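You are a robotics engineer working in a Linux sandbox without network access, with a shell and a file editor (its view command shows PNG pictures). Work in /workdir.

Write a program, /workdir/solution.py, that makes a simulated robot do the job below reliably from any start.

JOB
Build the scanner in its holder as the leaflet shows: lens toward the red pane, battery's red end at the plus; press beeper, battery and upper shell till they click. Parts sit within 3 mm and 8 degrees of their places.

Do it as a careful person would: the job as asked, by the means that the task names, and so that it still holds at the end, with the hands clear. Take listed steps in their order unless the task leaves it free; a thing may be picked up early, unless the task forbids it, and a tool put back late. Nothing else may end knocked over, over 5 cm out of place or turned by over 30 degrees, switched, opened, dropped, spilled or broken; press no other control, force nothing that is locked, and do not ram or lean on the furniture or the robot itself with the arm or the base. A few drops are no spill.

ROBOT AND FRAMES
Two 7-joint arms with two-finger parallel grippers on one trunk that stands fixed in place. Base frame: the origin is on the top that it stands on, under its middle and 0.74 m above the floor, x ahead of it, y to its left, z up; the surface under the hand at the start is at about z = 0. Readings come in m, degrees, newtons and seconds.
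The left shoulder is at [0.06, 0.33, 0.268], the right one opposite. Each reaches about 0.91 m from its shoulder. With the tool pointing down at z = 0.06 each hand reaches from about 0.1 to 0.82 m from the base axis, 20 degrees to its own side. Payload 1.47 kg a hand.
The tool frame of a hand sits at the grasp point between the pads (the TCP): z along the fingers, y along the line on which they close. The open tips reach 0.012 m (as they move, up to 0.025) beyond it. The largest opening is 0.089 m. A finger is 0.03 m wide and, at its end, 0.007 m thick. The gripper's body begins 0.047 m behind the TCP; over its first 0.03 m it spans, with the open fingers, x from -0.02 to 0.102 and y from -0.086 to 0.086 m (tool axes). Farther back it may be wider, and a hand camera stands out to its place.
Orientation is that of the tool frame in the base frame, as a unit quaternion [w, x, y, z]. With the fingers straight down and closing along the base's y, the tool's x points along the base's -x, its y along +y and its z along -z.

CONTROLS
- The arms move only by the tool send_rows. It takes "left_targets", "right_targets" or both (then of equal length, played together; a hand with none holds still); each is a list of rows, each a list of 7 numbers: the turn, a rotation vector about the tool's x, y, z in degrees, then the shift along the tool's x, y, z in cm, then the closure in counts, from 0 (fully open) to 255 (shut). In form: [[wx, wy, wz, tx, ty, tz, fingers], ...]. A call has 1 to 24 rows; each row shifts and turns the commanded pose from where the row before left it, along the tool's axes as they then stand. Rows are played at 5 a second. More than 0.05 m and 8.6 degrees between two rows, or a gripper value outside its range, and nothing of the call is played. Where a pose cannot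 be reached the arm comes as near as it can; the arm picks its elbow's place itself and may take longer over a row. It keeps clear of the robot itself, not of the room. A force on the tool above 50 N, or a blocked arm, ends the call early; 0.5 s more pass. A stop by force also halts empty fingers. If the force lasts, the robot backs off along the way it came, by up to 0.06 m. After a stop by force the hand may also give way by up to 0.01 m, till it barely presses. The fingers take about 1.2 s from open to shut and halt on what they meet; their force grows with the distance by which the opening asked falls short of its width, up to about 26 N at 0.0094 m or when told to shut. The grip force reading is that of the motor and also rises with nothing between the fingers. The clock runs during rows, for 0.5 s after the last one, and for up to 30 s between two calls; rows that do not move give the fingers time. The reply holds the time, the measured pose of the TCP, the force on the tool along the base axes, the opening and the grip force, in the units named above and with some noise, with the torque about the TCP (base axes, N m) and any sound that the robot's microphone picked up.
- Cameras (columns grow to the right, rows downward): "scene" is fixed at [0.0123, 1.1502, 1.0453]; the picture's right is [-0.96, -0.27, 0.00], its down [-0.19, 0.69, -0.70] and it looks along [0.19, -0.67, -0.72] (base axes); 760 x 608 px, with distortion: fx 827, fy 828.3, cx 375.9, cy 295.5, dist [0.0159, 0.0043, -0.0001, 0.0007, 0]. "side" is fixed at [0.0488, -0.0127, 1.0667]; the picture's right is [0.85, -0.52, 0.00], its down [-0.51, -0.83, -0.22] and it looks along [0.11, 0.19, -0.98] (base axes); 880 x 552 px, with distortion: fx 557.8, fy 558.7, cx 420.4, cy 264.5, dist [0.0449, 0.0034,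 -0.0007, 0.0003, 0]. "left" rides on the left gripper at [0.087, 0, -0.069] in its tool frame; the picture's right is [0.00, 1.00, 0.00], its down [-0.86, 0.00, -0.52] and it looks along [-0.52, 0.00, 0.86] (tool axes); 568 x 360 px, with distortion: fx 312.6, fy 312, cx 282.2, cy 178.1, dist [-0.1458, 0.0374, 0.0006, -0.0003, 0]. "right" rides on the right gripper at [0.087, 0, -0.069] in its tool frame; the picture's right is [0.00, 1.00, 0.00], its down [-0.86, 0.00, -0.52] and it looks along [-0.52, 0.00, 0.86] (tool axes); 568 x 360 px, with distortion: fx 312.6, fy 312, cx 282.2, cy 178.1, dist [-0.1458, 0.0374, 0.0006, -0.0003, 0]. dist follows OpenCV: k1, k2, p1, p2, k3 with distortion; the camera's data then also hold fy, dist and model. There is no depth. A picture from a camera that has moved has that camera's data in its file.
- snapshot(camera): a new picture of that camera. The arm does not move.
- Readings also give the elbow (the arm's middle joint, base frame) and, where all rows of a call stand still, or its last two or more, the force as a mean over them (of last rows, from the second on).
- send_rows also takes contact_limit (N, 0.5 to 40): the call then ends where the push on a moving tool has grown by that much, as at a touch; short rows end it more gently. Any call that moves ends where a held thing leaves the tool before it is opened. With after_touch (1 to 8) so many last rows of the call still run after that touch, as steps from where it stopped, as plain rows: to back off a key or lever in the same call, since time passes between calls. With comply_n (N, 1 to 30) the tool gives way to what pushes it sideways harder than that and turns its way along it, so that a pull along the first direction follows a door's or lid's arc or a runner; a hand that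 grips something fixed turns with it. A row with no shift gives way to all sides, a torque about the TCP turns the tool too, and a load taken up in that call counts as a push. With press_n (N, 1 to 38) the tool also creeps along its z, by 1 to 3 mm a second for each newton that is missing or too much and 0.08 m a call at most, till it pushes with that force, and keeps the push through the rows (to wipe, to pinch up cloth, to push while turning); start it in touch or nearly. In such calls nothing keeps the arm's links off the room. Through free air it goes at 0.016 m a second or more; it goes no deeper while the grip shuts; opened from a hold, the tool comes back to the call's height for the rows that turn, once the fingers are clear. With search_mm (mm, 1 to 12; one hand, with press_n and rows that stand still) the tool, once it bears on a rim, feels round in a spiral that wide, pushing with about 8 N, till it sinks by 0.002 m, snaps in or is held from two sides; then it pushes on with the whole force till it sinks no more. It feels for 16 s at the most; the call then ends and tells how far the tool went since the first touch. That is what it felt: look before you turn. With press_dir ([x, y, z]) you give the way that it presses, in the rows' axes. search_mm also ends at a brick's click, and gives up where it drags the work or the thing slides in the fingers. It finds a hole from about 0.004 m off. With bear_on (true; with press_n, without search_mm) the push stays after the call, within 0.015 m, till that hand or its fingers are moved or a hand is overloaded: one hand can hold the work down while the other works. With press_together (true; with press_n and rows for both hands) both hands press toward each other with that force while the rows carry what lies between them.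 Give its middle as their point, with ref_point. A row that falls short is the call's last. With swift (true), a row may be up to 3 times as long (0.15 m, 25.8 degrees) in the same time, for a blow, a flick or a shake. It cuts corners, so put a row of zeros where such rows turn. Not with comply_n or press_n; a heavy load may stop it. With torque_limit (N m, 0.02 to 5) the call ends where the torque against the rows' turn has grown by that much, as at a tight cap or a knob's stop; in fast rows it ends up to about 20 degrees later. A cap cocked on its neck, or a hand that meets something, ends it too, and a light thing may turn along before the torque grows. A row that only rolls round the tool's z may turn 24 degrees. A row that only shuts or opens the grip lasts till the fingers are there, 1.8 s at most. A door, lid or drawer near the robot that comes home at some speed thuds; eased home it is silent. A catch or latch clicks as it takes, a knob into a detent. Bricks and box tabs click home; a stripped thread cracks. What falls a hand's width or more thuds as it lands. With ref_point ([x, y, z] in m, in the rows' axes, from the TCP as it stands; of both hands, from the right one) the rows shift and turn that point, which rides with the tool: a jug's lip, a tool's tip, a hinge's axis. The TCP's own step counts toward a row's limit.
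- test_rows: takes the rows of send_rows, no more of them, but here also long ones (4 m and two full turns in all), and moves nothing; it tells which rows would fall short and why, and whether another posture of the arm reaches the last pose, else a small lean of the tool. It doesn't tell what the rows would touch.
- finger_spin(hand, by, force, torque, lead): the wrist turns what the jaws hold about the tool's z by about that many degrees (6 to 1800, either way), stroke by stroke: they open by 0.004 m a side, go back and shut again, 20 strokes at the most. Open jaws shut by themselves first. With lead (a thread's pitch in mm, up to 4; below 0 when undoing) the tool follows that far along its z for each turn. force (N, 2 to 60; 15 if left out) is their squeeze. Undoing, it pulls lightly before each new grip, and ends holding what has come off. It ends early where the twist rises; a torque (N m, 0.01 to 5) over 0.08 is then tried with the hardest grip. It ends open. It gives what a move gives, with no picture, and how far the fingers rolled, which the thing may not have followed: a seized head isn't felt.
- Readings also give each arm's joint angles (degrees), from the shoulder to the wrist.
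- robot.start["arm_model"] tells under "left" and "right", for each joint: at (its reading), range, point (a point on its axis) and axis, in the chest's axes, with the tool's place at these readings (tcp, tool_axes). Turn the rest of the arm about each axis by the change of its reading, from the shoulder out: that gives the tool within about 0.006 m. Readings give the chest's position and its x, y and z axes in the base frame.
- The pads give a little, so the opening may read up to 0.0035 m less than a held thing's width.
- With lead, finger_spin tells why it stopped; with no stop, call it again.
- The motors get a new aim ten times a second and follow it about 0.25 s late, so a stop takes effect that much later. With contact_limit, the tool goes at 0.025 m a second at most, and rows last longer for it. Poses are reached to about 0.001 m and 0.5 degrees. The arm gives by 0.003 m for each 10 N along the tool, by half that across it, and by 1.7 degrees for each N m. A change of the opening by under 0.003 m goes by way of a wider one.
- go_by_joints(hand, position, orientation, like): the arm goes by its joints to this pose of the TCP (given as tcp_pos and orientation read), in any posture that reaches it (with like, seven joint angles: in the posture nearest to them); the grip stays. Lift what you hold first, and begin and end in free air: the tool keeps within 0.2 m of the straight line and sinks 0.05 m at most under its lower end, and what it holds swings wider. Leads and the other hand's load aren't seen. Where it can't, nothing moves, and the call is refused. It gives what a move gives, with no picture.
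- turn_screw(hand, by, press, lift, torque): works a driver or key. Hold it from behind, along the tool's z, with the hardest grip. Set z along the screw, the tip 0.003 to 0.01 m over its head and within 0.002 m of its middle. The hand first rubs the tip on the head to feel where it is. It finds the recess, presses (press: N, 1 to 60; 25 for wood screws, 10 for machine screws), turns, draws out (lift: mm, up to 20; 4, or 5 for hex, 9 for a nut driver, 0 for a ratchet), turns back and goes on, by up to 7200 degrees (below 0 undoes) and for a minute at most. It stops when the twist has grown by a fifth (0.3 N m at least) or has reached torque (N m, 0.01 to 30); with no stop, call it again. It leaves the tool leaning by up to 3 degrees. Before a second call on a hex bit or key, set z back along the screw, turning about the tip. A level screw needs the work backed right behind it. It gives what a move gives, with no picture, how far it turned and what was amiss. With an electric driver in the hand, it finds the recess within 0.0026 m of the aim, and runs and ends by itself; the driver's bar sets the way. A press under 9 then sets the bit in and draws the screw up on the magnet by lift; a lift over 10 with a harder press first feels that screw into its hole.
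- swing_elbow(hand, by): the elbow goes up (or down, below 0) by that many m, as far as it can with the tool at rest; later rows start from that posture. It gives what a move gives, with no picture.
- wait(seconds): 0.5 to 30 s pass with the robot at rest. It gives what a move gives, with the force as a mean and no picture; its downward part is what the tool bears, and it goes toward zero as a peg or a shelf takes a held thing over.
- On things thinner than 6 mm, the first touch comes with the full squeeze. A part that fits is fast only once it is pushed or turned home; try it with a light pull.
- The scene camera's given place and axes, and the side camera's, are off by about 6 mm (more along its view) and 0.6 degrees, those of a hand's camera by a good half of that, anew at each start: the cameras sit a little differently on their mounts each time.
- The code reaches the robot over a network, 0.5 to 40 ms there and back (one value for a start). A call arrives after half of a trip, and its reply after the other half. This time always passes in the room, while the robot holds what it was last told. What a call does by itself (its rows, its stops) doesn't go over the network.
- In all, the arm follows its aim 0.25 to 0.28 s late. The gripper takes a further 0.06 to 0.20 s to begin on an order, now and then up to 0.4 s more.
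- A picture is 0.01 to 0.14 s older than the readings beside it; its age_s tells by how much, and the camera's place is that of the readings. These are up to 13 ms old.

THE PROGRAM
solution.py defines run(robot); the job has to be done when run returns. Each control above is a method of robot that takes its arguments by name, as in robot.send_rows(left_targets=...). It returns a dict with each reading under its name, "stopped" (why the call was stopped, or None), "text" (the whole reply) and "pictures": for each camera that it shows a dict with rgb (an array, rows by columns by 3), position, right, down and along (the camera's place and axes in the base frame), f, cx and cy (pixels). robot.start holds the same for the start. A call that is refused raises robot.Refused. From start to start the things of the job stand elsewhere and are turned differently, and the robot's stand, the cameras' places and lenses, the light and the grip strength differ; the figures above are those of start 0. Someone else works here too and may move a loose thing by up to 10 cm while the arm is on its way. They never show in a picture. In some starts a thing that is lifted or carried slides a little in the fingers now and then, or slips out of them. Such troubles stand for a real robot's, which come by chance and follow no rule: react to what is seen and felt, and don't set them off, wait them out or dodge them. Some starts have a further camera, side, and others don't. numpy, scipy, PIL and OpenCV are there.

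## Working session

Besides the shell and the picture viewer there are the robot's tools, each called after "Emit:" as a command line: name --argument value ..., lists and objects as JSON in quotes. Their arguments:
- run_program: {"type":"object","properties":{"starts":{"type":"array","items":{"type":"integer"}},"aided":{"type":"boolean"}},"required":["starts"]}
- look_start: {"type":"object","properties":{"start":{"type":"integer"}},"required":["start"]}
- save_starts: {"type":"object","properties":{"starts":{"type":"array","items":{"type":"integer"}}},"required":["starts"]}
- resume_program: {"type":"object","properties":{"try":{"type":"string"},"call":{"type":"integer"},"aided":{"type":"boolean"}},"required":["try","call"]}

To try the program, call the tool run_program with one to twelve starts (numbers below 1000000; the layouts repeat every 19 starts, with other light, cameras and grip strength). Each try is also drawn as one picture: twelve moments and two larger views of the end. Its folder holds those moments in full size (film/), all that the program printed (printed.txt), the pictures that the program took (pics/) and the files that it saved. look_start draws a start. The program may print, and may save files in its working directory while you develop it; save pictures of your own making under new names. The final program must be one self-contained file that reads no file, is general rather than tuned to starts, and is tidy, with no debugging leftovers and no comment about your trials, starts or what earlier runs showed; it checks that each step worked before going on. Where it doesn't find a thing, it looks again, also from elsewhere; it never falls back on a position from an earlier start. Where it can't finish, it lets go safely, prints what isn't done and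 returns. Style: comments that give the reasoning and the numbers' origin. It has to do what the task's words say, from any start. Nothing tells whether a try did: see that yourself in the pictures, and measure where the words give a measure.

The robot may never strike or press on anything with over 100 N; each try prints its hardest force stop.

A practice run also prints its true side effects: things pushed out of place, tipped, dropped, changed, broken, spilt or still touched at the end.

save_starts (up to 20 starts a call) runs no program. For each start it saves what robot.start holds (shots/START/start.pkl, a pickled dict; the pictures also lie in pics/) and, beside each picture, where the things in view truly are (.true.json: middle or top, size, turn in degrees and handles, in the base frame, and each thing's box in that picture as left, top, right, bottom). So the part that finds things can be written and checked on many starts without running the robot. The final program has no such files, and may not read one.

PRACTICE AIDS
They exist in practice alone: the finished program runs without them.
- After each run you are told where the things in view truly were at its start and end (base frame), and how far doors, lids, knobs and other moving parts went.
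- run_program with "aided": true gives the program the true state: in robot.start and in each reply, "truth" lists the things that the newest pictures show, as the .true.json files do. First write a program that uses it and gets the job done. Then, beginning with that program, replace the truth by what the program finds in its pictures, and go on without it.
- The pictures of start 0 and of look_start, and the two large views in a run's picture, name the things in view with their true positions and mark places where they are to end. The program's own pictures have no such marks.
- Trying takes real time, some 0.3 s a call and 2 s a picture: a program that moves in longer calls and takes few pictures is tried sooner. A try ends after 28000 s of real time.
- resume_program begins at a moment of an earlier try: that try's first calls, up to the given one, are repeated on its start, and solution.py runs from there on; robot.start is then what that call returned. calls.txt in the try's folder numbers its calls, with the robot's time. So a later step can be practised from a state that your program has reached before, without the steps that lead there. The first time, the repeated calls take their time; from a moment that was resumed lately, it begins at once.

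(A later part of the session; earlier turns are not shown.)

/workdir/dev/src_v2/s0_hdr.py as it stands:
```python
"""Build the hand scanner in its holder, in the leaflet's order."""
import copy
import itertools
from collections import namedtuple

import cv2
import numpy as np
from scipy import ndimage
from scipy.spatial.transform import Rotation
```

```bash
cd /workdir; ls; ls src runs | head -80; cat src/devhooks.py; cat lg.py; wc -l src/*.py
```

```text
dev
gam.py
lg.py
mont.py
pics
runs
shots
solution.py
src
start0
tr.py
runs:
002_start0
003_start1
004_start17
005_start17
006_start4
007_start4
008_start4
009_start4
010_start4
011_start6
011_start9
012_start6
013_start6
014_start6
015_start6
016_start4
017_start6
018_start6
019_start19
019_start20
019_start21
019_start22
019_start23
019_start24
019_start25
019_start26
019_start27
019_start28
019_start29
019_start30
020_start19
020_start20
020_start29
021_start29
022_start29
023_start29
024_start19
024_start20
024_start29
025_start29
025_start31
025_start32
025_start33
025_start34
025_start35
026_start19
027_start19
028_start33
029_start33
030_start33
031_start19
031_start20
032_start29
032_start31
032_start36
032_start37
033_start38
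033_start39
034_start38
034_start40
034_start41
034_start42
034_start43
034_start44
035_start41
035_start42
035_start45
035_start46
035_start47
035_start48
035_start49
035_start50

src:
devhooks.py
e1.py
ed.py
lib.py
mk.sh


# ---- development hooks ----
import pickle, time, os
np.set_printoptions(suppress=True, precision=2, linewidth=200)
TRUTH, N, CUR = {}, [0, 0], ["start"]
NAMES = {LOWER: 'lower scanner shell', ENGINE: 'scan engine', PANE: 'red scanner pane', LENS: 'green lamp lens', BOARD: 'green circuit board', BEEPER: 'black beeper', SWITCH: 'white trigger switch', TRIGGER: 'orange trigger', BATTERY: 'blue battery', CONTACT: 'charging contact plate', UPPER: 'upper scanner shell', RACK: 'small parts rack', FULL_RACK: 'small parts rack'}
KEYS = dict({p.name: p for p in PARTS}, holder=HOLDER, rack=RACK, leaflet=LEAFLET)
LOG = [None]
def note(*a):
    if LOG[0]: print(*a, file=LOG[0], flush=True)
    else: print(*a)
def sp(p): return "none" if p is None else f"{p.t*1000} yaw {p.yaw:.1f} tilt {p.tilt:.1f}"
def sm(m): return f"mount {m.fix.t*1000} {Rotation.from_matrix(m.fix.R).as_rotvec(degrees=True)}"
def middle_of(shape): return (shape.corners.min(0) + shape.corners.max(0)) / 2
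def versus(shape, pose):
    t = TRUTH.get(NAMES.get(shape))
    if t is None or pose is None: return ""
    per = getattr(shape, 'period', 360)
    return f"<err {(pose(middle_of(shape)) - t['centre'])*1000} yaw {(pose.yaw - t['yaw'] + per/2) % per - per/2:.1f} tilt {t['tilt']}>"
def true_slip(arm):
    t = TRUTH.get(NAMES[arm.load.part])
    if t is None: return ""
    return f"{(arm.pose.inv()(t['centre']) - arm.load.tool.inv()(middle_of(arm.load.part)))*1000} tilt {t['tilt']}"
def install():
    LOG[0] = open('log.txt', 'w'); _print = __import__('builtins').print
    def both(*a, **k):
        if 'file' not in k: _print(*a, file=LOG[0], flush=True)
        _print(*a, **k)
    globals()['print'] = both
    _call, _look, _build_in = Cell.call, Arm.look, Job.build_in
    def call(self, control, **k):
        r = _call(self, control, **k); N[0] += 1
        for t in r.get('truth', []) or []: TRUTH[t['name']] = t
        ex = [l for l in r['text'].split('\n') if not l.startswith(('left', 'right', 'clock', 'chest')) and control in ('send_rows', 'wait') and 'stopped in' not in l] + [l for l in r['text'].split('\n') if 'heard' in l and control == 'go_by_joints']
        if (r['stopped'] and 'as much as was asked' not in r['stopped']) or ex: note('      call', N[0], control, (r['stopped'] or '')[:110], ex)
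        return r
    def look(self):
        v = _look(self); N[1] += 1
        pickle.dump(dict(pictures={self.name: self.cell.reading['pictures'][self.name]}, reading={k: x for k, x in self.cell.reading.items() if k not in ('pictures', 'truth', 'arm_model')}, truth=dict(TRUTH), fix=(self.mount.fix.R, self.mount.fix.t), free=np.packbits(v.free), places=places_of(self.cell), load=self.load and (self.load.part.name, self.load.tool.R, self.load.tool.t), caller=__import__('sys')._getframe(1).f_code.co_name), open(f'{CUR[0].replace(" ", "")}_{N[1]:03d}.pkl', 'wb'))
        note(f"      pic {N[1]} call {N[0]}")
        return v
    def build_in(self, part):
        CUR[0] = part.name; note('=====', part.name, 'call', N[0], 'clock', self.cell.reading['clock'], 'cpu', round(time.process_time()))
        pickle.dump(dict(places=places_of(self.cell), fix=[(a.mount.fix.R, a.mount.fix.t) for a in self.arms], rest=[a.rest for a in self.arms], closure=[a.closure for a in self.arms], truth=TRUTH, first=FIRST[0], hv=(self.holder_views[0].name, [{k: x for k, x in v.__dict__.items() if k in ('rgb', 'focal', 'centre', 'dist', 'free', 'posture')} | dict(given=(v.given.R, v.given.t), hand=(v.hand.R, v.hand.t)) for v in self.holder_views[1]]), done=[p.name for p in self.done], N=N), open(f'state{N[0]}.pk', 'wb'))
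        return _build_in(self, part)
    Cell.call, Arm.look, Job.build_in = call, look, build_in
def places_of(cell): return {n: (cell.table.places[s].R, cell.table.places[s].t) for n, s in KEYS.items() if s in cell.table.places}
FIRST, RESUME, STOP, _run = [None], None, None, run
def restore(robot, path):
    S = pickle.load(open(path, 'rb')); FIRST[0] = robot.start = S['first']; job = Job(robot); N[:] = S['N']; TRUTH.update(S['truth'])
    job.cell.call('wait', seconds=0.5); job.places.update({KEYS[n]: Pose(*p) for n, p in S['places'].items()}); job.done |= {KEYS[n] for n in S['done']}; job.clicked |= job.done
    for a, f, r, c in zip(job.arms, S['fix'], S['rest'], S['closure']): a.mount.fix = Pose(*f); a.rest = r; a.closure = c
    if 'hv' in S:
        arm = next(a for a in job.arms if a.name == S['hv'][0]); views = []
        for d in S['hv'][1]:
            v = View(job.cell.reading['pictures'][arm.name] if arm.name in job.cell.reading['pictures'] else S['first']['pictures'][arm.name], arm.mount); v.__dict__.update(d); v.given, v.hand = Pose(*d['given']), Pose(*d['hand']); v.image = cv2.GaussianBlur(v.rgb.astype(np.float32), (0, 0), 0.6); views.append(v)
        job.holder_views = arm, views
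    return job
def run(robot):
    install()
    if RESUME:
        job = restore(robot, RESUME)
        for _ in range(20):
            if job.missing and PARTS.index(job.missing[0]) < (STOP or 11): job.build_in(job.missing[0])
        return job.withdraw()
    FIRST[0] = {k: v for k, v in robot.start.items() if k != 'pictures'}; FIRST[0]['pictures'] = {k: robot.start['pictures'][k] for k in ('left', 'right')}
    for t in robot.start.get('truth', []): TRUTH[t['name']] = t
    _run(robot)
    print('END clock', 'cpu', round(time.process_time()))
import sys,glob,re
# compact digest of a run's log: lg.py 025 [025_start31 ...]
for a in sys.argv[1:]:
  for d in sorted(glob.glob(f'/workdir/runs/{a}*')):
    try: L=open(d+'/log.txt').read().split('\n')
    except OSError: continue
    print('##',d.split('/')[-1]);cur='';out=[];n=0
    def flush():
        if out or n>1: print(f'  {cur}: probes {n}',' | '.join(out))
    for l in L:
        l=re.sub(' +',' ',l).strip()
        if l.startswith('====='): flush();cur=l[6:].split(' clock')[0];out=[];n=0
        elif l.startswith('probe'): n+=1
        elif l.startswith('hold '):
            m=re.match(r'hold (\S+) slide (\S+).* true \[(.*)\] tilt (\S+)',l)
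            if m:
                t=[float(x) for x in m[3].split()]
                if abs(float(m[2]))>1.5 or float(m[1])<.6 or max(map(abs,t))>2.2 or (float(m[4])>2 and 'battery' not in cur): out.append(l.replace('width','w'))
            else:
                m=re.match(r'hold (\S+) slide (\S+)',l)
                if abs(float(m[2]))>1.5 or float(m[1])<.6: out.append(l)
        elif l.startswith('both') and '<err' in l:
            t=[float(x) for x in re.search(r'\[(.*)\]',l)[1].split()]
            if max(map(abs,t[:2]))>2: out.append(l)
        elif l.startswith('confirm'):
            if float(l.split()[1])<.55: out.append(l[:70])
        elif l.startswith('stock'):
            m=re.search(r' (\d\.\d\d) ',l)
            e=re.search(r'err \[(.*)\]',l)
            if float(m[1])<.95 or (e and max(abs(float(x)) for x in e[1].split()[:2])>8): out.append(l[:120])
        elif l.startswith('relay'): out.append('relay')
        elif l.startswith('call'):
            if 'it sank and bears' in l or 'since the first touch' in l: pass
            elif 'heard: snap' not in l and 'left the tool' not in l or 'thud' in l: out.append(l[:150])
            elif 'left the tool' in l: out.append(l.split()[1]+' left')
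        elif 'AMISS' in l: out.append(l[:140])
        elif l.startswith(('Trying','Stopped','Not','search','moved','BARRED','REFUSED','The sc','look','refit','fallen')): out.append(l[:130] if not l.startswith('REFUSED') else 'REFUSED')
    flush()
    70 src/devhooks.py
    47 src/e1.py
     3 src/ed.py
    24 src/lib.py
    12 src/s0_hdr.py
   201 src/s1_geo.py
   185 src/s2_things.py
   316 src/s3_vis.py
   159 src/s4_table.py
   109 src/s4b_fallen.py
    75 src/s5_kin.py
   396 src/s6_arm.py
   171 src/s7_plan.py
   485 src/s8_job.py
    24 src/t1.py
    17 src/t10.py
    14 src/t11.py
    15 src/t12.py
    16 src/t13.py
    11 src/t14.py
    11 src/t15.py
    32 src/t16.py
    23 src/t17.py
    13 src/t18.py
    15 src/t19.py
    31 src/t2.py
    18 src/t20.py
     9 src/t21.py
    16 src/t22.py
    12 src/t23.py
    10 src/t24.py
    23 src/t25.py
     8 src/t26.py
    21 src/t27.py
    19 src/t3.py
    12 src/t4.py
    12 src/t5.py
     4 src/t6.py
    29 src/t7.py
    18 src/t8.py
    17 src/t9.py
    24 src/x1.py
    17 src/x2.py
    29 src/x3.py
    26 src/x4.py
  2799 total
```

```bash
cd /workdir/src; cat s0_hdr.py s1_geo.py s2_things.py
```

```text
"""Build the hand scanner in its holder, in the leaflet's order."""
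import contextlib
import copy
import itertools
import re
from collections import Counter, namedtuple

import cv2
import numpy as np
from scipy import ndimage
from scipy.spatial.transform import Rotation

MM = 1e-3
UP = np.array([0.0, 0.0, 1.0])


class Failed(Exception):
    """A step did not work out; the text says how."""


# -------------------------------------------------------------------------------------------------
# Geometry. Lengths are in m and angles in degrees, unless a comment or a name says otherwise.

def unit(v):
    v = np.asarray(v, float)
    return v / np.maximum(np.linalg.norm(v, axis=-1, keepdims=True), 1e-12)


def spin(axis, angle):
    """Rotation matrices about an axis; both arguments may be stacks."""
    vec = np.asarray(axis, float) * np.radians(angle)[..., None]
    return Rotation.from_rotvec(vec.reshape(-1, 3)).as_matrix().reshape(vec.shape[:-1] + (3, 3))


def apply(R, v):
    return np.einsum("...ij,...j->...i", R, v)


def dot(a, b):
    return (a * b).sum(-1)


def wrap(angle):
    return (angle + 180) % 360 - 180


def angle_about(axis, a, b):
    """The turn about an axis that takes a to b."""
    return np.degrees(np.arctan2(dot(axis, np.cross(a, b)), dot(a, b) - dot(a, axis) * dot(b, axis)))


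def bearing(v):
    return float(np.degrees(np.arctan2(v[1], v[0])))


def grid(xs, ys):
    return np.stack(np.meshgrid(xs, ys), -1)


def box_points(box, counts):
    return np.stack(np.meshgrid(*map(np.linspace, *box, counts)), -1).reshape(-1, 3)


class Pose:
    """A rigid placement: rotation R and translation t."""

    def __init__(self, R=np.eye(3), t=(0, 0, 0)):
        self.R, self.t = np.array(R, float), np.array(t, float)

    @staticmethod
    def flat(x, y, z=0.0, yaw=0.0):
        return Pose(spin(UP, yaw), (x, y, z))

    def __mul__(self, other):
        return Pose(self.R @ other.R, self.R @ other.t + self.t)

    def __call__(self, points):
        return np.asarray(points, float) @ self.R.T + self.t

    def inv(self):
        return Pose(self.R.T, -self.R.T @ self.t)

    def shifted(self, by):
        return Pose(self.R, self.t + by)

    def raised(self, by):
        return self.shifted(UP * by)

    @property
    def yaw(self):
        return bearing((self.R[0, 0] + self.R[1, 1], self.R[1, 0] - self.R[0, 1]))

    @property
    def tilt(self):
        return float(np.degrees(np.arccos(np.clip(self.R[2, 2], -1, 1))))

    def gap(self, other):
        """Distance and angle to another pose."""
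        return (float(np.linalg.norm(self.t - other.t)),
                float(np.degrees(Rotation.from_matrix(self.R.T @ other.R).magnitude())))


def at(x, y, z=0.0, yaw=0.0):
    """A placement given in mm and degrees."""
    return Pose.flat(x * MM, y * MM, z * MM, yaw)


def about_x(angle):
    return Pose(spin([1, 0, 0], angle))


def about_y(angle):
    return Pose(spin([0, 1, 0], angle))


def rect(x0, x1, y0, y1):
    return np.array([(x0, y0), (x1, y0), (x1, y1), (x0, y1)], float)


def circle(x, y, radius, sides=24):
    a = np.arange(sides) * 2 * np.pi / sides
    return np.c_[x + radius * np.cos(a), y + radius * np.sin(a)]


def inside(points, polygon):
    """Which of the 2D points lie inside the polygon."""
    a, b = polygon, np.roll(polygon, -1, 0)
    x, y = points[:, None, 0], points[:, None, 1]
    slope = (b[:, 0] - a[:, 0]) / np.where(a[:, 1] == b[:, 1], 1, b[:, 1] - a[:, 1])
    return (((a[:, 1] > y) != (b[:, 1] > y)) & (x < a[:, 0] + (y - a[:, 1]) * slope)).sum(1) % 2 == 1


class Prism:
    """An outline (mm) drawn out from z0 to z1; with z0 == z1 it is a flat mark.

    edges says which of its edges show in pictures: t(op), b(ottom), u(pright).
    Without a colour it may look like anything.
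    """

    def __init__(self, outline, z0, z1, colour=None, edges="tbu", place=Pose()):
        v = np.array(outline, float) * MM
        if np.sum(v[:, 0] * np.roll(v[:, 1], -1) - v[:, 1] * np.roll(v[:, 0], -1)) < 0:
            v = v[::-1]
        self.v, self.e, self.z0, self.z1 = v, np.roll(v, -1, 0) - v, z0 * MM, z1 * MM
        self.colour, self.edges, self.place = colour, edges, place
        self.corners = place(np.vstack([np.c_[v, np.full(len(v), z)] for z in (self.z0, self.z1)]))

    def edge_list(self):
        """(from, to, one face's normal, the other's, whether it shows only as a silhouette)."""
        n = unit(np.c_[self.e[:, 1], -self.e[:, 0], np.zeros(len(self.v))])
        flat = self.z0 == self.z1
        for i, (a, e) in enumerate(zip(self.v, self.e)):
            if "t" in self.edges:
                yield np.r_[a, self.z1], np.r_[a + e, self.z1], UP, UP if flat else n[i], False
            if "b" in self.edges and not flat:
                yield np.r_[a, self.z0], np.r_[a + e, self.z0], -UP, n[i], False
            if "u" in self.edges and not flat:
                yield np.r_[a, self.z0], np.r_[a, self.z1], n[i - 1], n[i], n[i - 1] @ n[i] > 0.6

    def hit(self, eye, rays):
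        """At which multiple of its length each ray from the eye meets the prism; inf if it misses."""
        p, d = self.place.inv()(eye), rays @ self.place.R
        d[d == 0] = 1e-15
        box = (np.array([[*self.v.min(0), self.z0], [*self.v.max(0), self.z1]])[:, None] - p) / d
        near = np.flatnonzero(box.min(0).max(1) <= box.max(0).min(1) + 1e-9)
        d, w = d[near], self.v - p[:2]
        det = d[:, None, 0] * self.e[:, 1] - d[:, None, 1] * self.e[:, 0] + 1e-18
        t = (w[:, 0] * self.e[:, 1] - w[:, 1] * self.e[:, 0]) / det
        s = (w[:, 0] * d[:, None, 1] - w[:, 1] * d[:, None, 0]) / det
        z = p[2] + t * d[:, None, 2]
        side = np.where((t > 0) & (s >= 0) & (s <= 1) & (z >= self.z0) & (z <= self.z1), t, np.inf).min(1)
        cap = (np.clip(p[2], self.z0, self.z1) - p[2]) / d[:, 2]
        depth = np.full(len(rays), np.inf)
        depth[near] = np.where((cap > 0) & inside(p[:2] + cap[:, None] * d[:, :2], self.v), cap, side)
        return depth


class Shape:
    """A thing made of prisms, with points sampled along its edges every so many mm."""

    def __init__(self, prisms, spacing=1.2):
        self.prisms = prisms
        self.solids = [p for p in prisms if p.z1 > p.z0]
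        self.corners = np.vstack([p.corners for p in prisms])
        self.colours = sorted({p.colour for p in prisms if p.colour})
        rows = []
        for prism in prisms:
            R = prism.place.R
            for a, b, n1, n2, smooth in prism.edge_list():
                count = max(1, round(np.linalg.norm(b - a) / (spacing * MM)))
                for s in (np.arange(count) + 0.5) / count:
                    rows.append(np.r_[prism.place(a + s * (b - a)), R @ unit(b - a), R @ n1, R @ n2, smooth])
        rows = np.array(rows).reshape(-1, 13)
        self.points, self.along, self.n1, self.n2 = (rows[:, i:i + 3] for i in (0, 3, 6, 9))
        self.smooth = rows[:, 12] > 0

    def placed(self, pose):
        return [Prism(p.v / MM, p.z0 / MM, p.z1 / MM, p.colour, p.edges, pose * p.place) for p in self.prisms]

    def paint(self, eye, rays):
        """For each ray: whether it meets the shape, and the colour of what it meets first."""
        depth = np.array([prism.hit(eye, rays) for prism in self.prisms])
        met = np.isfinite(depth.min(0))
        return met, np.where(met, np.array([str(p.colour) for p in self.prisms])[depth.argmin(0)], "")

    def visible(self, pose, view, others=()):
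        """Indices of the edge points that the view shows, with others (shape, pose) in the way."""
        eye = pose.inv()(view.pose.t)
        f1, f2 = dot(eye - self.points, self.n1) > 0, dot(eye - self.points, self.n2) > 0
        keep = np.flatnonzero(np.where(self.smooth, f1 != f2, f1 | f2))
        keep = keep[view.shows(pose(self.points[keep]))]
        lifted = self.points[keep] + 0.05 * MM * (self.n1[keep] + self.n2[keep])
        return keep[~view.is_hidden(pose(lifted), [(self, pose), *others])]


# -------------------------------------------------------------------------------------------------
# The things. Sizes are in mm, measured in the hand cameras' pictures. Each thing's frame lies under
# the middle of its bounding box; the holder shares the frame of the shell that it takes.

class Part(Shape):
    """A part of the scanner.

    seat: its place in the lower shell's frame. grip: where the middle between the fingertips goes,
    with the fingers closing along its y. width: what they meet there (mm). period: the turn that
    leaves the part looking the same. axis: 1 or 2 if it is round about its y or z. cues: the marks
    that tell its faces apart, each as the face's normal and two spots on it with their colours.
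    in_rack: where the rack keeps it. press: where to press it (mm) if it has to click. guided: the
    height over its seat (mm) under which a push leads it in rather than tilting it in the fingers.
    low: the height under which it is in, given that the hold is known to a millimetre or so.
    """

    def __init__(self, name, prisms, seat, grip, width, period=360, axis=None, cues=(), in_rack=None,
                 press=(), guided=9, low=2.5):
        super().__init__(prisms)
        self.name, self.seat, self.grip, self.width = name, seat, grip, width * MM
        self.period, self.axis, self.in_rack, self.press = period, axis, in_rack, np.array(press) * MM
        self.cues, self.guided, self.low = cues, guided * MM, low * MM
        self.middle, self.size = (self.corners.min(0) + self.corners.max(0)) / 2, np.ptp(self.corners, axis=0)

    def turned(self, pose, R):
        """The pose after a turn about the part's middle, given in its own axes."""
        return pose * Pose(R, self.middle - R @ self.middle)

    def twins(self, pose):
        """All poses in which the part looks as it does in this one."""
        return [pose * at(0, 0, 0, turn) for turn in range(0, 360, self.period)]

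    def is_near(self, pose, other, distance, angle):
        """Whether two poses differ by less than that, as far as one could tell."""
        if self.axis is None:
            turn = min(twin.gap(other)[1] for twin in self.twins(pose))
        else:
            turn = np.degrees(np.arccos(np.clip(pose.R[:, self.axis] @ other.R[:, self.axis], -1, 1)))
        return turn < angle and np.linalg.norm(pose(self.middle) - other(self.middle)) < distance

    def unrolled(self, pose):
        """The same pose, with a round part rolled so that one of its cross axes is level."""
        if self.axis is None or abs(pose.R[2, self.axis]) > 0.999:
            return pose
        axis, top = np.roll(np.eye(3), -self.axis, 0)[:2]
        return self.turned(pose, spin(axis, angle_about(axis, top, pose.R[2])))


def block(x0, x1, y0, y1, z0, z1, colour, edges="tbu", place=Pose()):
    return Prism(rect(x0, x1, y0, y1), z0, z1, colour, edges, place)


def mark(outline, z, colour, place=Pose(), edges="t"):
    return Prism(outline, z, z, colour, edges, place)


def pocket(x0, x1, y0, y1, z0, z1, place=Pose()):
    """The four thin walls of a pocket in the shell; only their crests show."""
    walls = [(x0, x0 + 1, y0, y1), (x1 - 1, x1, y0, y1), (x0, x1, y0, y0 + 1), (x0, x1, y1 - 1, y1)]
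    return [block(*wall, z0, z1, "shell", "t", place) for wall in walls]


OUTLINE = [(-38.3, 87.5), (-42.5, 85.1), (-52.2, 48.4), (-49.1, 43.2), (-7.7, 32.8), (2.0, 26.2), (2.0, -68.4),
           (-2.8, -75.8), (-2.8, -83.3), (1.2, -87.4), (39.2, -87.4), (43.2, -83.1), (43.2, -75.6), (38.0, -68.1),
           (38.0, 16.8), (47.2, 31.0), (51.8, 47.8), (50.8, 58.3), (42.3, 66.9)]
BEVELLED = [(-37.6, 85.6), (-41.1, 83.9), (-50.4, 48.6), (-48.0, 44.6), (-7.1, 34.3), (3.6, 27.0), (3.6, -68.8),
            (-1.2, -76.2), (-1.2, -82.6), (1.9, -85.9), (38.4, -85.9), (41.6, -82.5), (41.6, -76.0),
            (36.4, -68.5), (36.4, 17.3), (45.7, 31.6), (50.2, 48.0), (49.3, 57.6), (41.5, 65.4)]
LOWER_WALLS = [
    [(-50.3, 54.7), (-52, 48.3), (-48.9, 43.2), (-7.5, 32.7), (2.1, 26.3), (2.1, 21.2), (4.3, 21.2), (4.3, 27.5),
     (-6.7, 34.9), (-47.1, 45.1), (-49.4, 48.9), (-48, 54.1)],
    [(2.2, 4), (2.1, -68.3), (-2.8, -75.9), (-2.8, -83.3), (1.3, -87.5), (10.5, -87.5), (10.5, -85), (2, -85),
     (-0.5, -82.4), (-0.5, -76.6), (4.4, -69), (4.5, 4)],
    [(29.7, -87.4), (39.2, -87.4), (43.1, -83.2), (43.1, -75.8), (37.9, -68.2), (37.9, 16.7), (47.3, 31.3),
     (51.8, 47.6), (50.8, 58.2), (42.6, 66.5), (24, 71.2), (23.4, 69), (41.3, 64.5), (48.6, 57.2), (49.5, 47.4),
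     (45.3, 32.4), (35.6, 17.2), (35.6, -69), (40.6, -76.4), (40.6, -82.1), (38.1, -84.9), (29.7, -84.9)],
    [(15.4, 74.2), (-37.6, 87.6), (-42.2, 84.9), (-43.8, 78.8), (-41.5, 78.2), (-40.2, 83.4), (-37.4, 85),
     (14.8, 71.8)]]
HEAD = at(0, 0, 0, -15)  # the scanner's head is bent against its handle
PLATE_TOP, RACK_TOP = 12.0, 8.0  # of the holder and the rack
FLOOR, RIM = 4.8, 16.6  # of the lower shell

LOWER = Part(
    "lower shell",
    [Prism(OUTLINE, 2.3, FLOOR, "shell", "b"), Prism(BEVELLED, 0, 2.3, "shell", ""),
     mark(rect(12, 28, -16.5, -5.5), FLOOR + 0.1, "plus")]
    + pocket(-52.1, -25.4, 38.4, 66.1, FLOOR, 12.8, HEAD) + pocket(12.7, 27.4, 2.7, 22.4, FLOOR, 11.7)
    + [Prism(wall, FLOOR, RIM, "shell", "t") for wall in LOWER_WALLS]
    # The board's posts, the battery's clips and contacts, then the five tongues that guide the upper shell.
    + [Prism(circle(x, y, radius, 8), FLOOR, top, "shell", "")
       for x, y in ((-4.3, 49.2), (38, 48)) for radius, top in ((3.7, 8.7), (1.2, 13))]
    + [block(x - 1.5, x + 1.5, y - 4, y + 4, FLOOR, 19, "shell", "") for x in (9, 31) for y in (-20, -53)]
    + [block(15, 25, y - 0.6, y + 0.6, FLOOR, 20.5, None, "t") for y in (-3.2, -71.5)]
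    + [block(-40.5, -31.5, y - 1, y + 1, FLOOR, 22, "shell", "", HEAD) for y in (34, 70)]
    + [block(31.5, 33.5, 44.5, 54, FLOOR, 22, "shell", "", HEAD)]
    + [block(x - 1, x + 1, -66, -57, FLOOR, 22, "shell", "") for x in (6.5, 33.5)],
    seat=Pose(), grip=at(20, -25, 5, 90), width=36, guided=8)

# The seated parts stand 9 to 11 mm over the shell's rim, so the fingertips take their top 8 mm.
# Grips are set off sideways where the 30 mm wide fingers would land on a neighbour, and the three
# plates are held by their ends because no finger fits in beside their faces.
# The engine's lens sits in its black front, which looks along -x and so toward the pane.
ENGINE = Part(
    "scan engine",
    [block(-10.3, 10.3, -10.75, 10.75, 0, 22, "metal"), mark(rect(-10.3, -3.3, -9.5, 9.5), 22.1, "black"),
     mark(rect(2.5, 22, -9.5, 9.5), 10.4, "black", about_y(-90), ""),
     mark(circle(14.3, 0, 5.3, 16), 10.8, "glass", about_y(-90))],
    seat=HEAD * at(-38.78, 52.27, FLOOR), grip=at(0, 0, 14, 90), width=20.6,
    cues=[(UP, ("black", (-6.8, 0, 22)), ("metal", (1, 0, 22))),
          ((-1, 0, 0), ("glass", (-10.8, 0, 14.3)), ("black", (-10.4, 0, 5.8)))])
PANE = Part(
    "red pane", [block(-14.9, 14.9, -1.9, 1.9, 0, 23, "ruby")],
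    seat=HEAD * at(-57.5, 52.27, FLOOR, 90), grip=at(0, 4, 15, 90), width=30, period=180,
    in_rack=at(-24.6, -45, RACK_TOP))
LENS = Part(
    "lamp lens", [block(-6.9, 6.9, -1.9, 1.9, 0, 23, "lime")],
    seat=HEAD * at(0.15, 70.1, FLOOR), grip=at(0, 0, 15, 90), width=14, period=180, in_rack=at(-24.6, 0, RACK_TOP))
BOARD = Part(
    "circuit board",
    [block(-25.6, 25.6, -12.6, 12.6, 0, 1.6, "green", "t")]
    + [mark(circle(x, y, 2.4), 1.7, None) for x, y in ((-20.7, -6.0), (20.45, 3.9))]
    + [mark(rect(*chip), 2.4, None)
       for chip in ((-23.6, -18.5, 1.4, 8.7), (18.9, 23.1, -9.7, -4.4), (1.8, 9, 7.8, 11.1))]
    + [Prism(circle(9, -2, 8), 1.6, 6, None, "t"), mark(circle(9, -2, 6.3), 6.1, "green"),
       block(-15.5, -1.8, -7.7, 7.7, 1.6, 17, "metal", "tu")],
    seat=HEAD * at(3.78, 52.3, 8.8), grip=at(-8.65, -3, 10, 90), width=13.7, guided=5)
BEEPER = Part(
    "beeper", [Prism(circle(0, 0, 5.45), 0, 16, "black"), mark(circle(0, 0, 1.9, 12), 16.1, "gold")],
    seat=BOARD.seat * at(9, -2, 1.6), grip=at(7, -0.4, 10.5, -3), width=11, period=30, axis=2,
    cues=[(UP, ("gold", (0, 0, 16)), ("black", (3.8, 0, 16)))], press=[(7, 0, 16)])
SWITCH = Part(
    "trigger switch",
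    [block(-4.5, 4.5, -7, 7, 0, 21, "white")]
    + [mark(rect(12.3, 16.1, -1.9, 1.9), 4.6, "plus", at(0, 0, 0, turn) * about_y(-90)) for turn in (0, 180)],
    seat=at(20, 12.56, FLOOR), grip=at(0, 3, 14, 90), width=9, period=180,
    cues=[((side, 0, 0), ("plus", (4.5 * side, 0, 14.2)), ("white", (4.5 * side, 0, 18.5))) for side in (1, -1)])
TRIGGER = Part(
    "trigger",
    [Prism([(8.4, -10.8), (8.4, 10.8), (4.5, 10.8), (4.5, 7.3), (-4.4, 7.3), (-5.6, 1.1), (-8.7, -6.1), (-8.3, -7.3),
            (4.5, -7.3), (4.5, -10.8)], 0, 22, "orange")],
    seat=at(0.45, 12.56, FLOOR), grip=at(-2, 0, 14), width=21.6)
# The battery's red end and the shell's plus both lie toward +y.
BATTERY = Part(
    "battery",
    [Prism(circle(0, 0, 9), y0, y1, colour, place=at(0, 0, 9) * about_x(-90))
     for y0, y1, colour in ((-32.5, 20, "blue"), (20, 32.5, "red"))],
    seat=at(20.04, -37.2, 7.6), grip=at(0, 0, 6, 90), width=18, axis=1, in_rack=at(30.7, 0, RACK_TOP),
    cues=[(n, ("red", np.add((0, 26, 9), 9 * n)), ("blue", np.add((0, -26, 9), 9 * n)))
          for n in apply(spin([0, 1, 0], np.arange(0.0, 360, 90)), UP)],
    press=[(0, 0, 18)], guided=8, low=5.5)  # the fingers land on the shell's rim 4 mm before the battery is down
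CONTACT = Part(
    "contact plate",
    [block(-11.9, 11.9, -1.9, 1.9, 0, 23, "steel")]
    + [block(x, x + 5.2, -2, 2, 4.3, 23.1, "gold", "bu") for x in (-7.6, 2.4)],
    seat=at(20.08, -82.2, FLOOR), grip=at(0, -4, 15, 90), width=24, period=180, in_rack=at(-24.6, 45, RACK_TOP),
    cues=[((0, side, 0), ("gold", (5, 2 * side, 20.8)), ("steel", (0, 2 * side, 20.8))) for side in (1, -1)])
UPPER = Part(
    "upper shell",
    [Prism(OUTLINE, 0, 15.5, "shell", "tb"), Prism(BEVELLED, 15.5, 17, "shell", ""),
     mark(rect(-22, 22, -9, 9), 17.1, "label", at(0.4, 54.2, 0, -15))]
    + [mark(rect(9.2, 31.3, -10.9 - 8 * k, -7.9 - 8 * k), 17.1, "shell") for k in range(7)],
    seat=at(0, 0, 16.7), grip=at(20, -13, 5, 90), width=36,
    press=[(18, 15, 17), (-25, 60, 17), (28, 48, 17), (20, -62, 17)], guided=8, low=3)

# In the leaflet's order.
PARTS = [LOWER, ENGINE, PANE, LENS, BOARD, BEEPER, SWITCH, TRIGGER, BATTERY, CONTACT, UPPER]

HOLDER = Shape(
    [block(-71.6, 71.5, -102.8, 106.2, 0, PLATE_TOP, "steel", ""), mark(OUTLINE, PLATE_TOP + 0.01, "yellow")]
    + [Prism(circle(x, y, 5, 8), PLATE_TOP, PLATE_TOP + 11, None, "")
       for x, y in ((-47, 85), (-13.5, 87), (-28, 34.5), (54, 37.5), (-2.5, -61), (44, -61), (6.5, -91), (34.7, -91))])
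RACK = Shape(
    [block(-55, 55, -70, 70, 0, RACK_TOP, "wood", "t")]
    + [block(x, x + 4, -28, 28, RACK_TOP, 13, "wood", "t") for x in (16.9, 40.6)]
    + [block(-24.6 + side * half - 3, -24.6 + side * half + 3, y - 4.5, y + 4.5, RACK_TOP, 16, "wood", "")
       for y, half in ((-45, 14.9), (0, 6.9), (45, 11.9)) for side in (1, -1)])
# The empty rack looks nearly the same from both ends; with its parts it does not.
FULL_RACK = Shape(RACK.prisms + [prism for part in (BATTERY, PANE, LENS) for prism in part.placed(part.in_rack)])

# The leaflet is a leaning sheet on a flat foot; its frame lies under the middle of its lower edge.
LEAFLET_WIDTH, LEAFLET_HEIGHT, LEAFLET_SLOPE = 420.0, 265.0, 60.0
LEAFLET = Shape([mark(rect(-210, 210, 0, 306), -0.1, None, about_x(LEAFLET_SLOPE)),
                 mark(rect(-210, 210, 0, 193), 0, None, edges="")], spacing=5)
```

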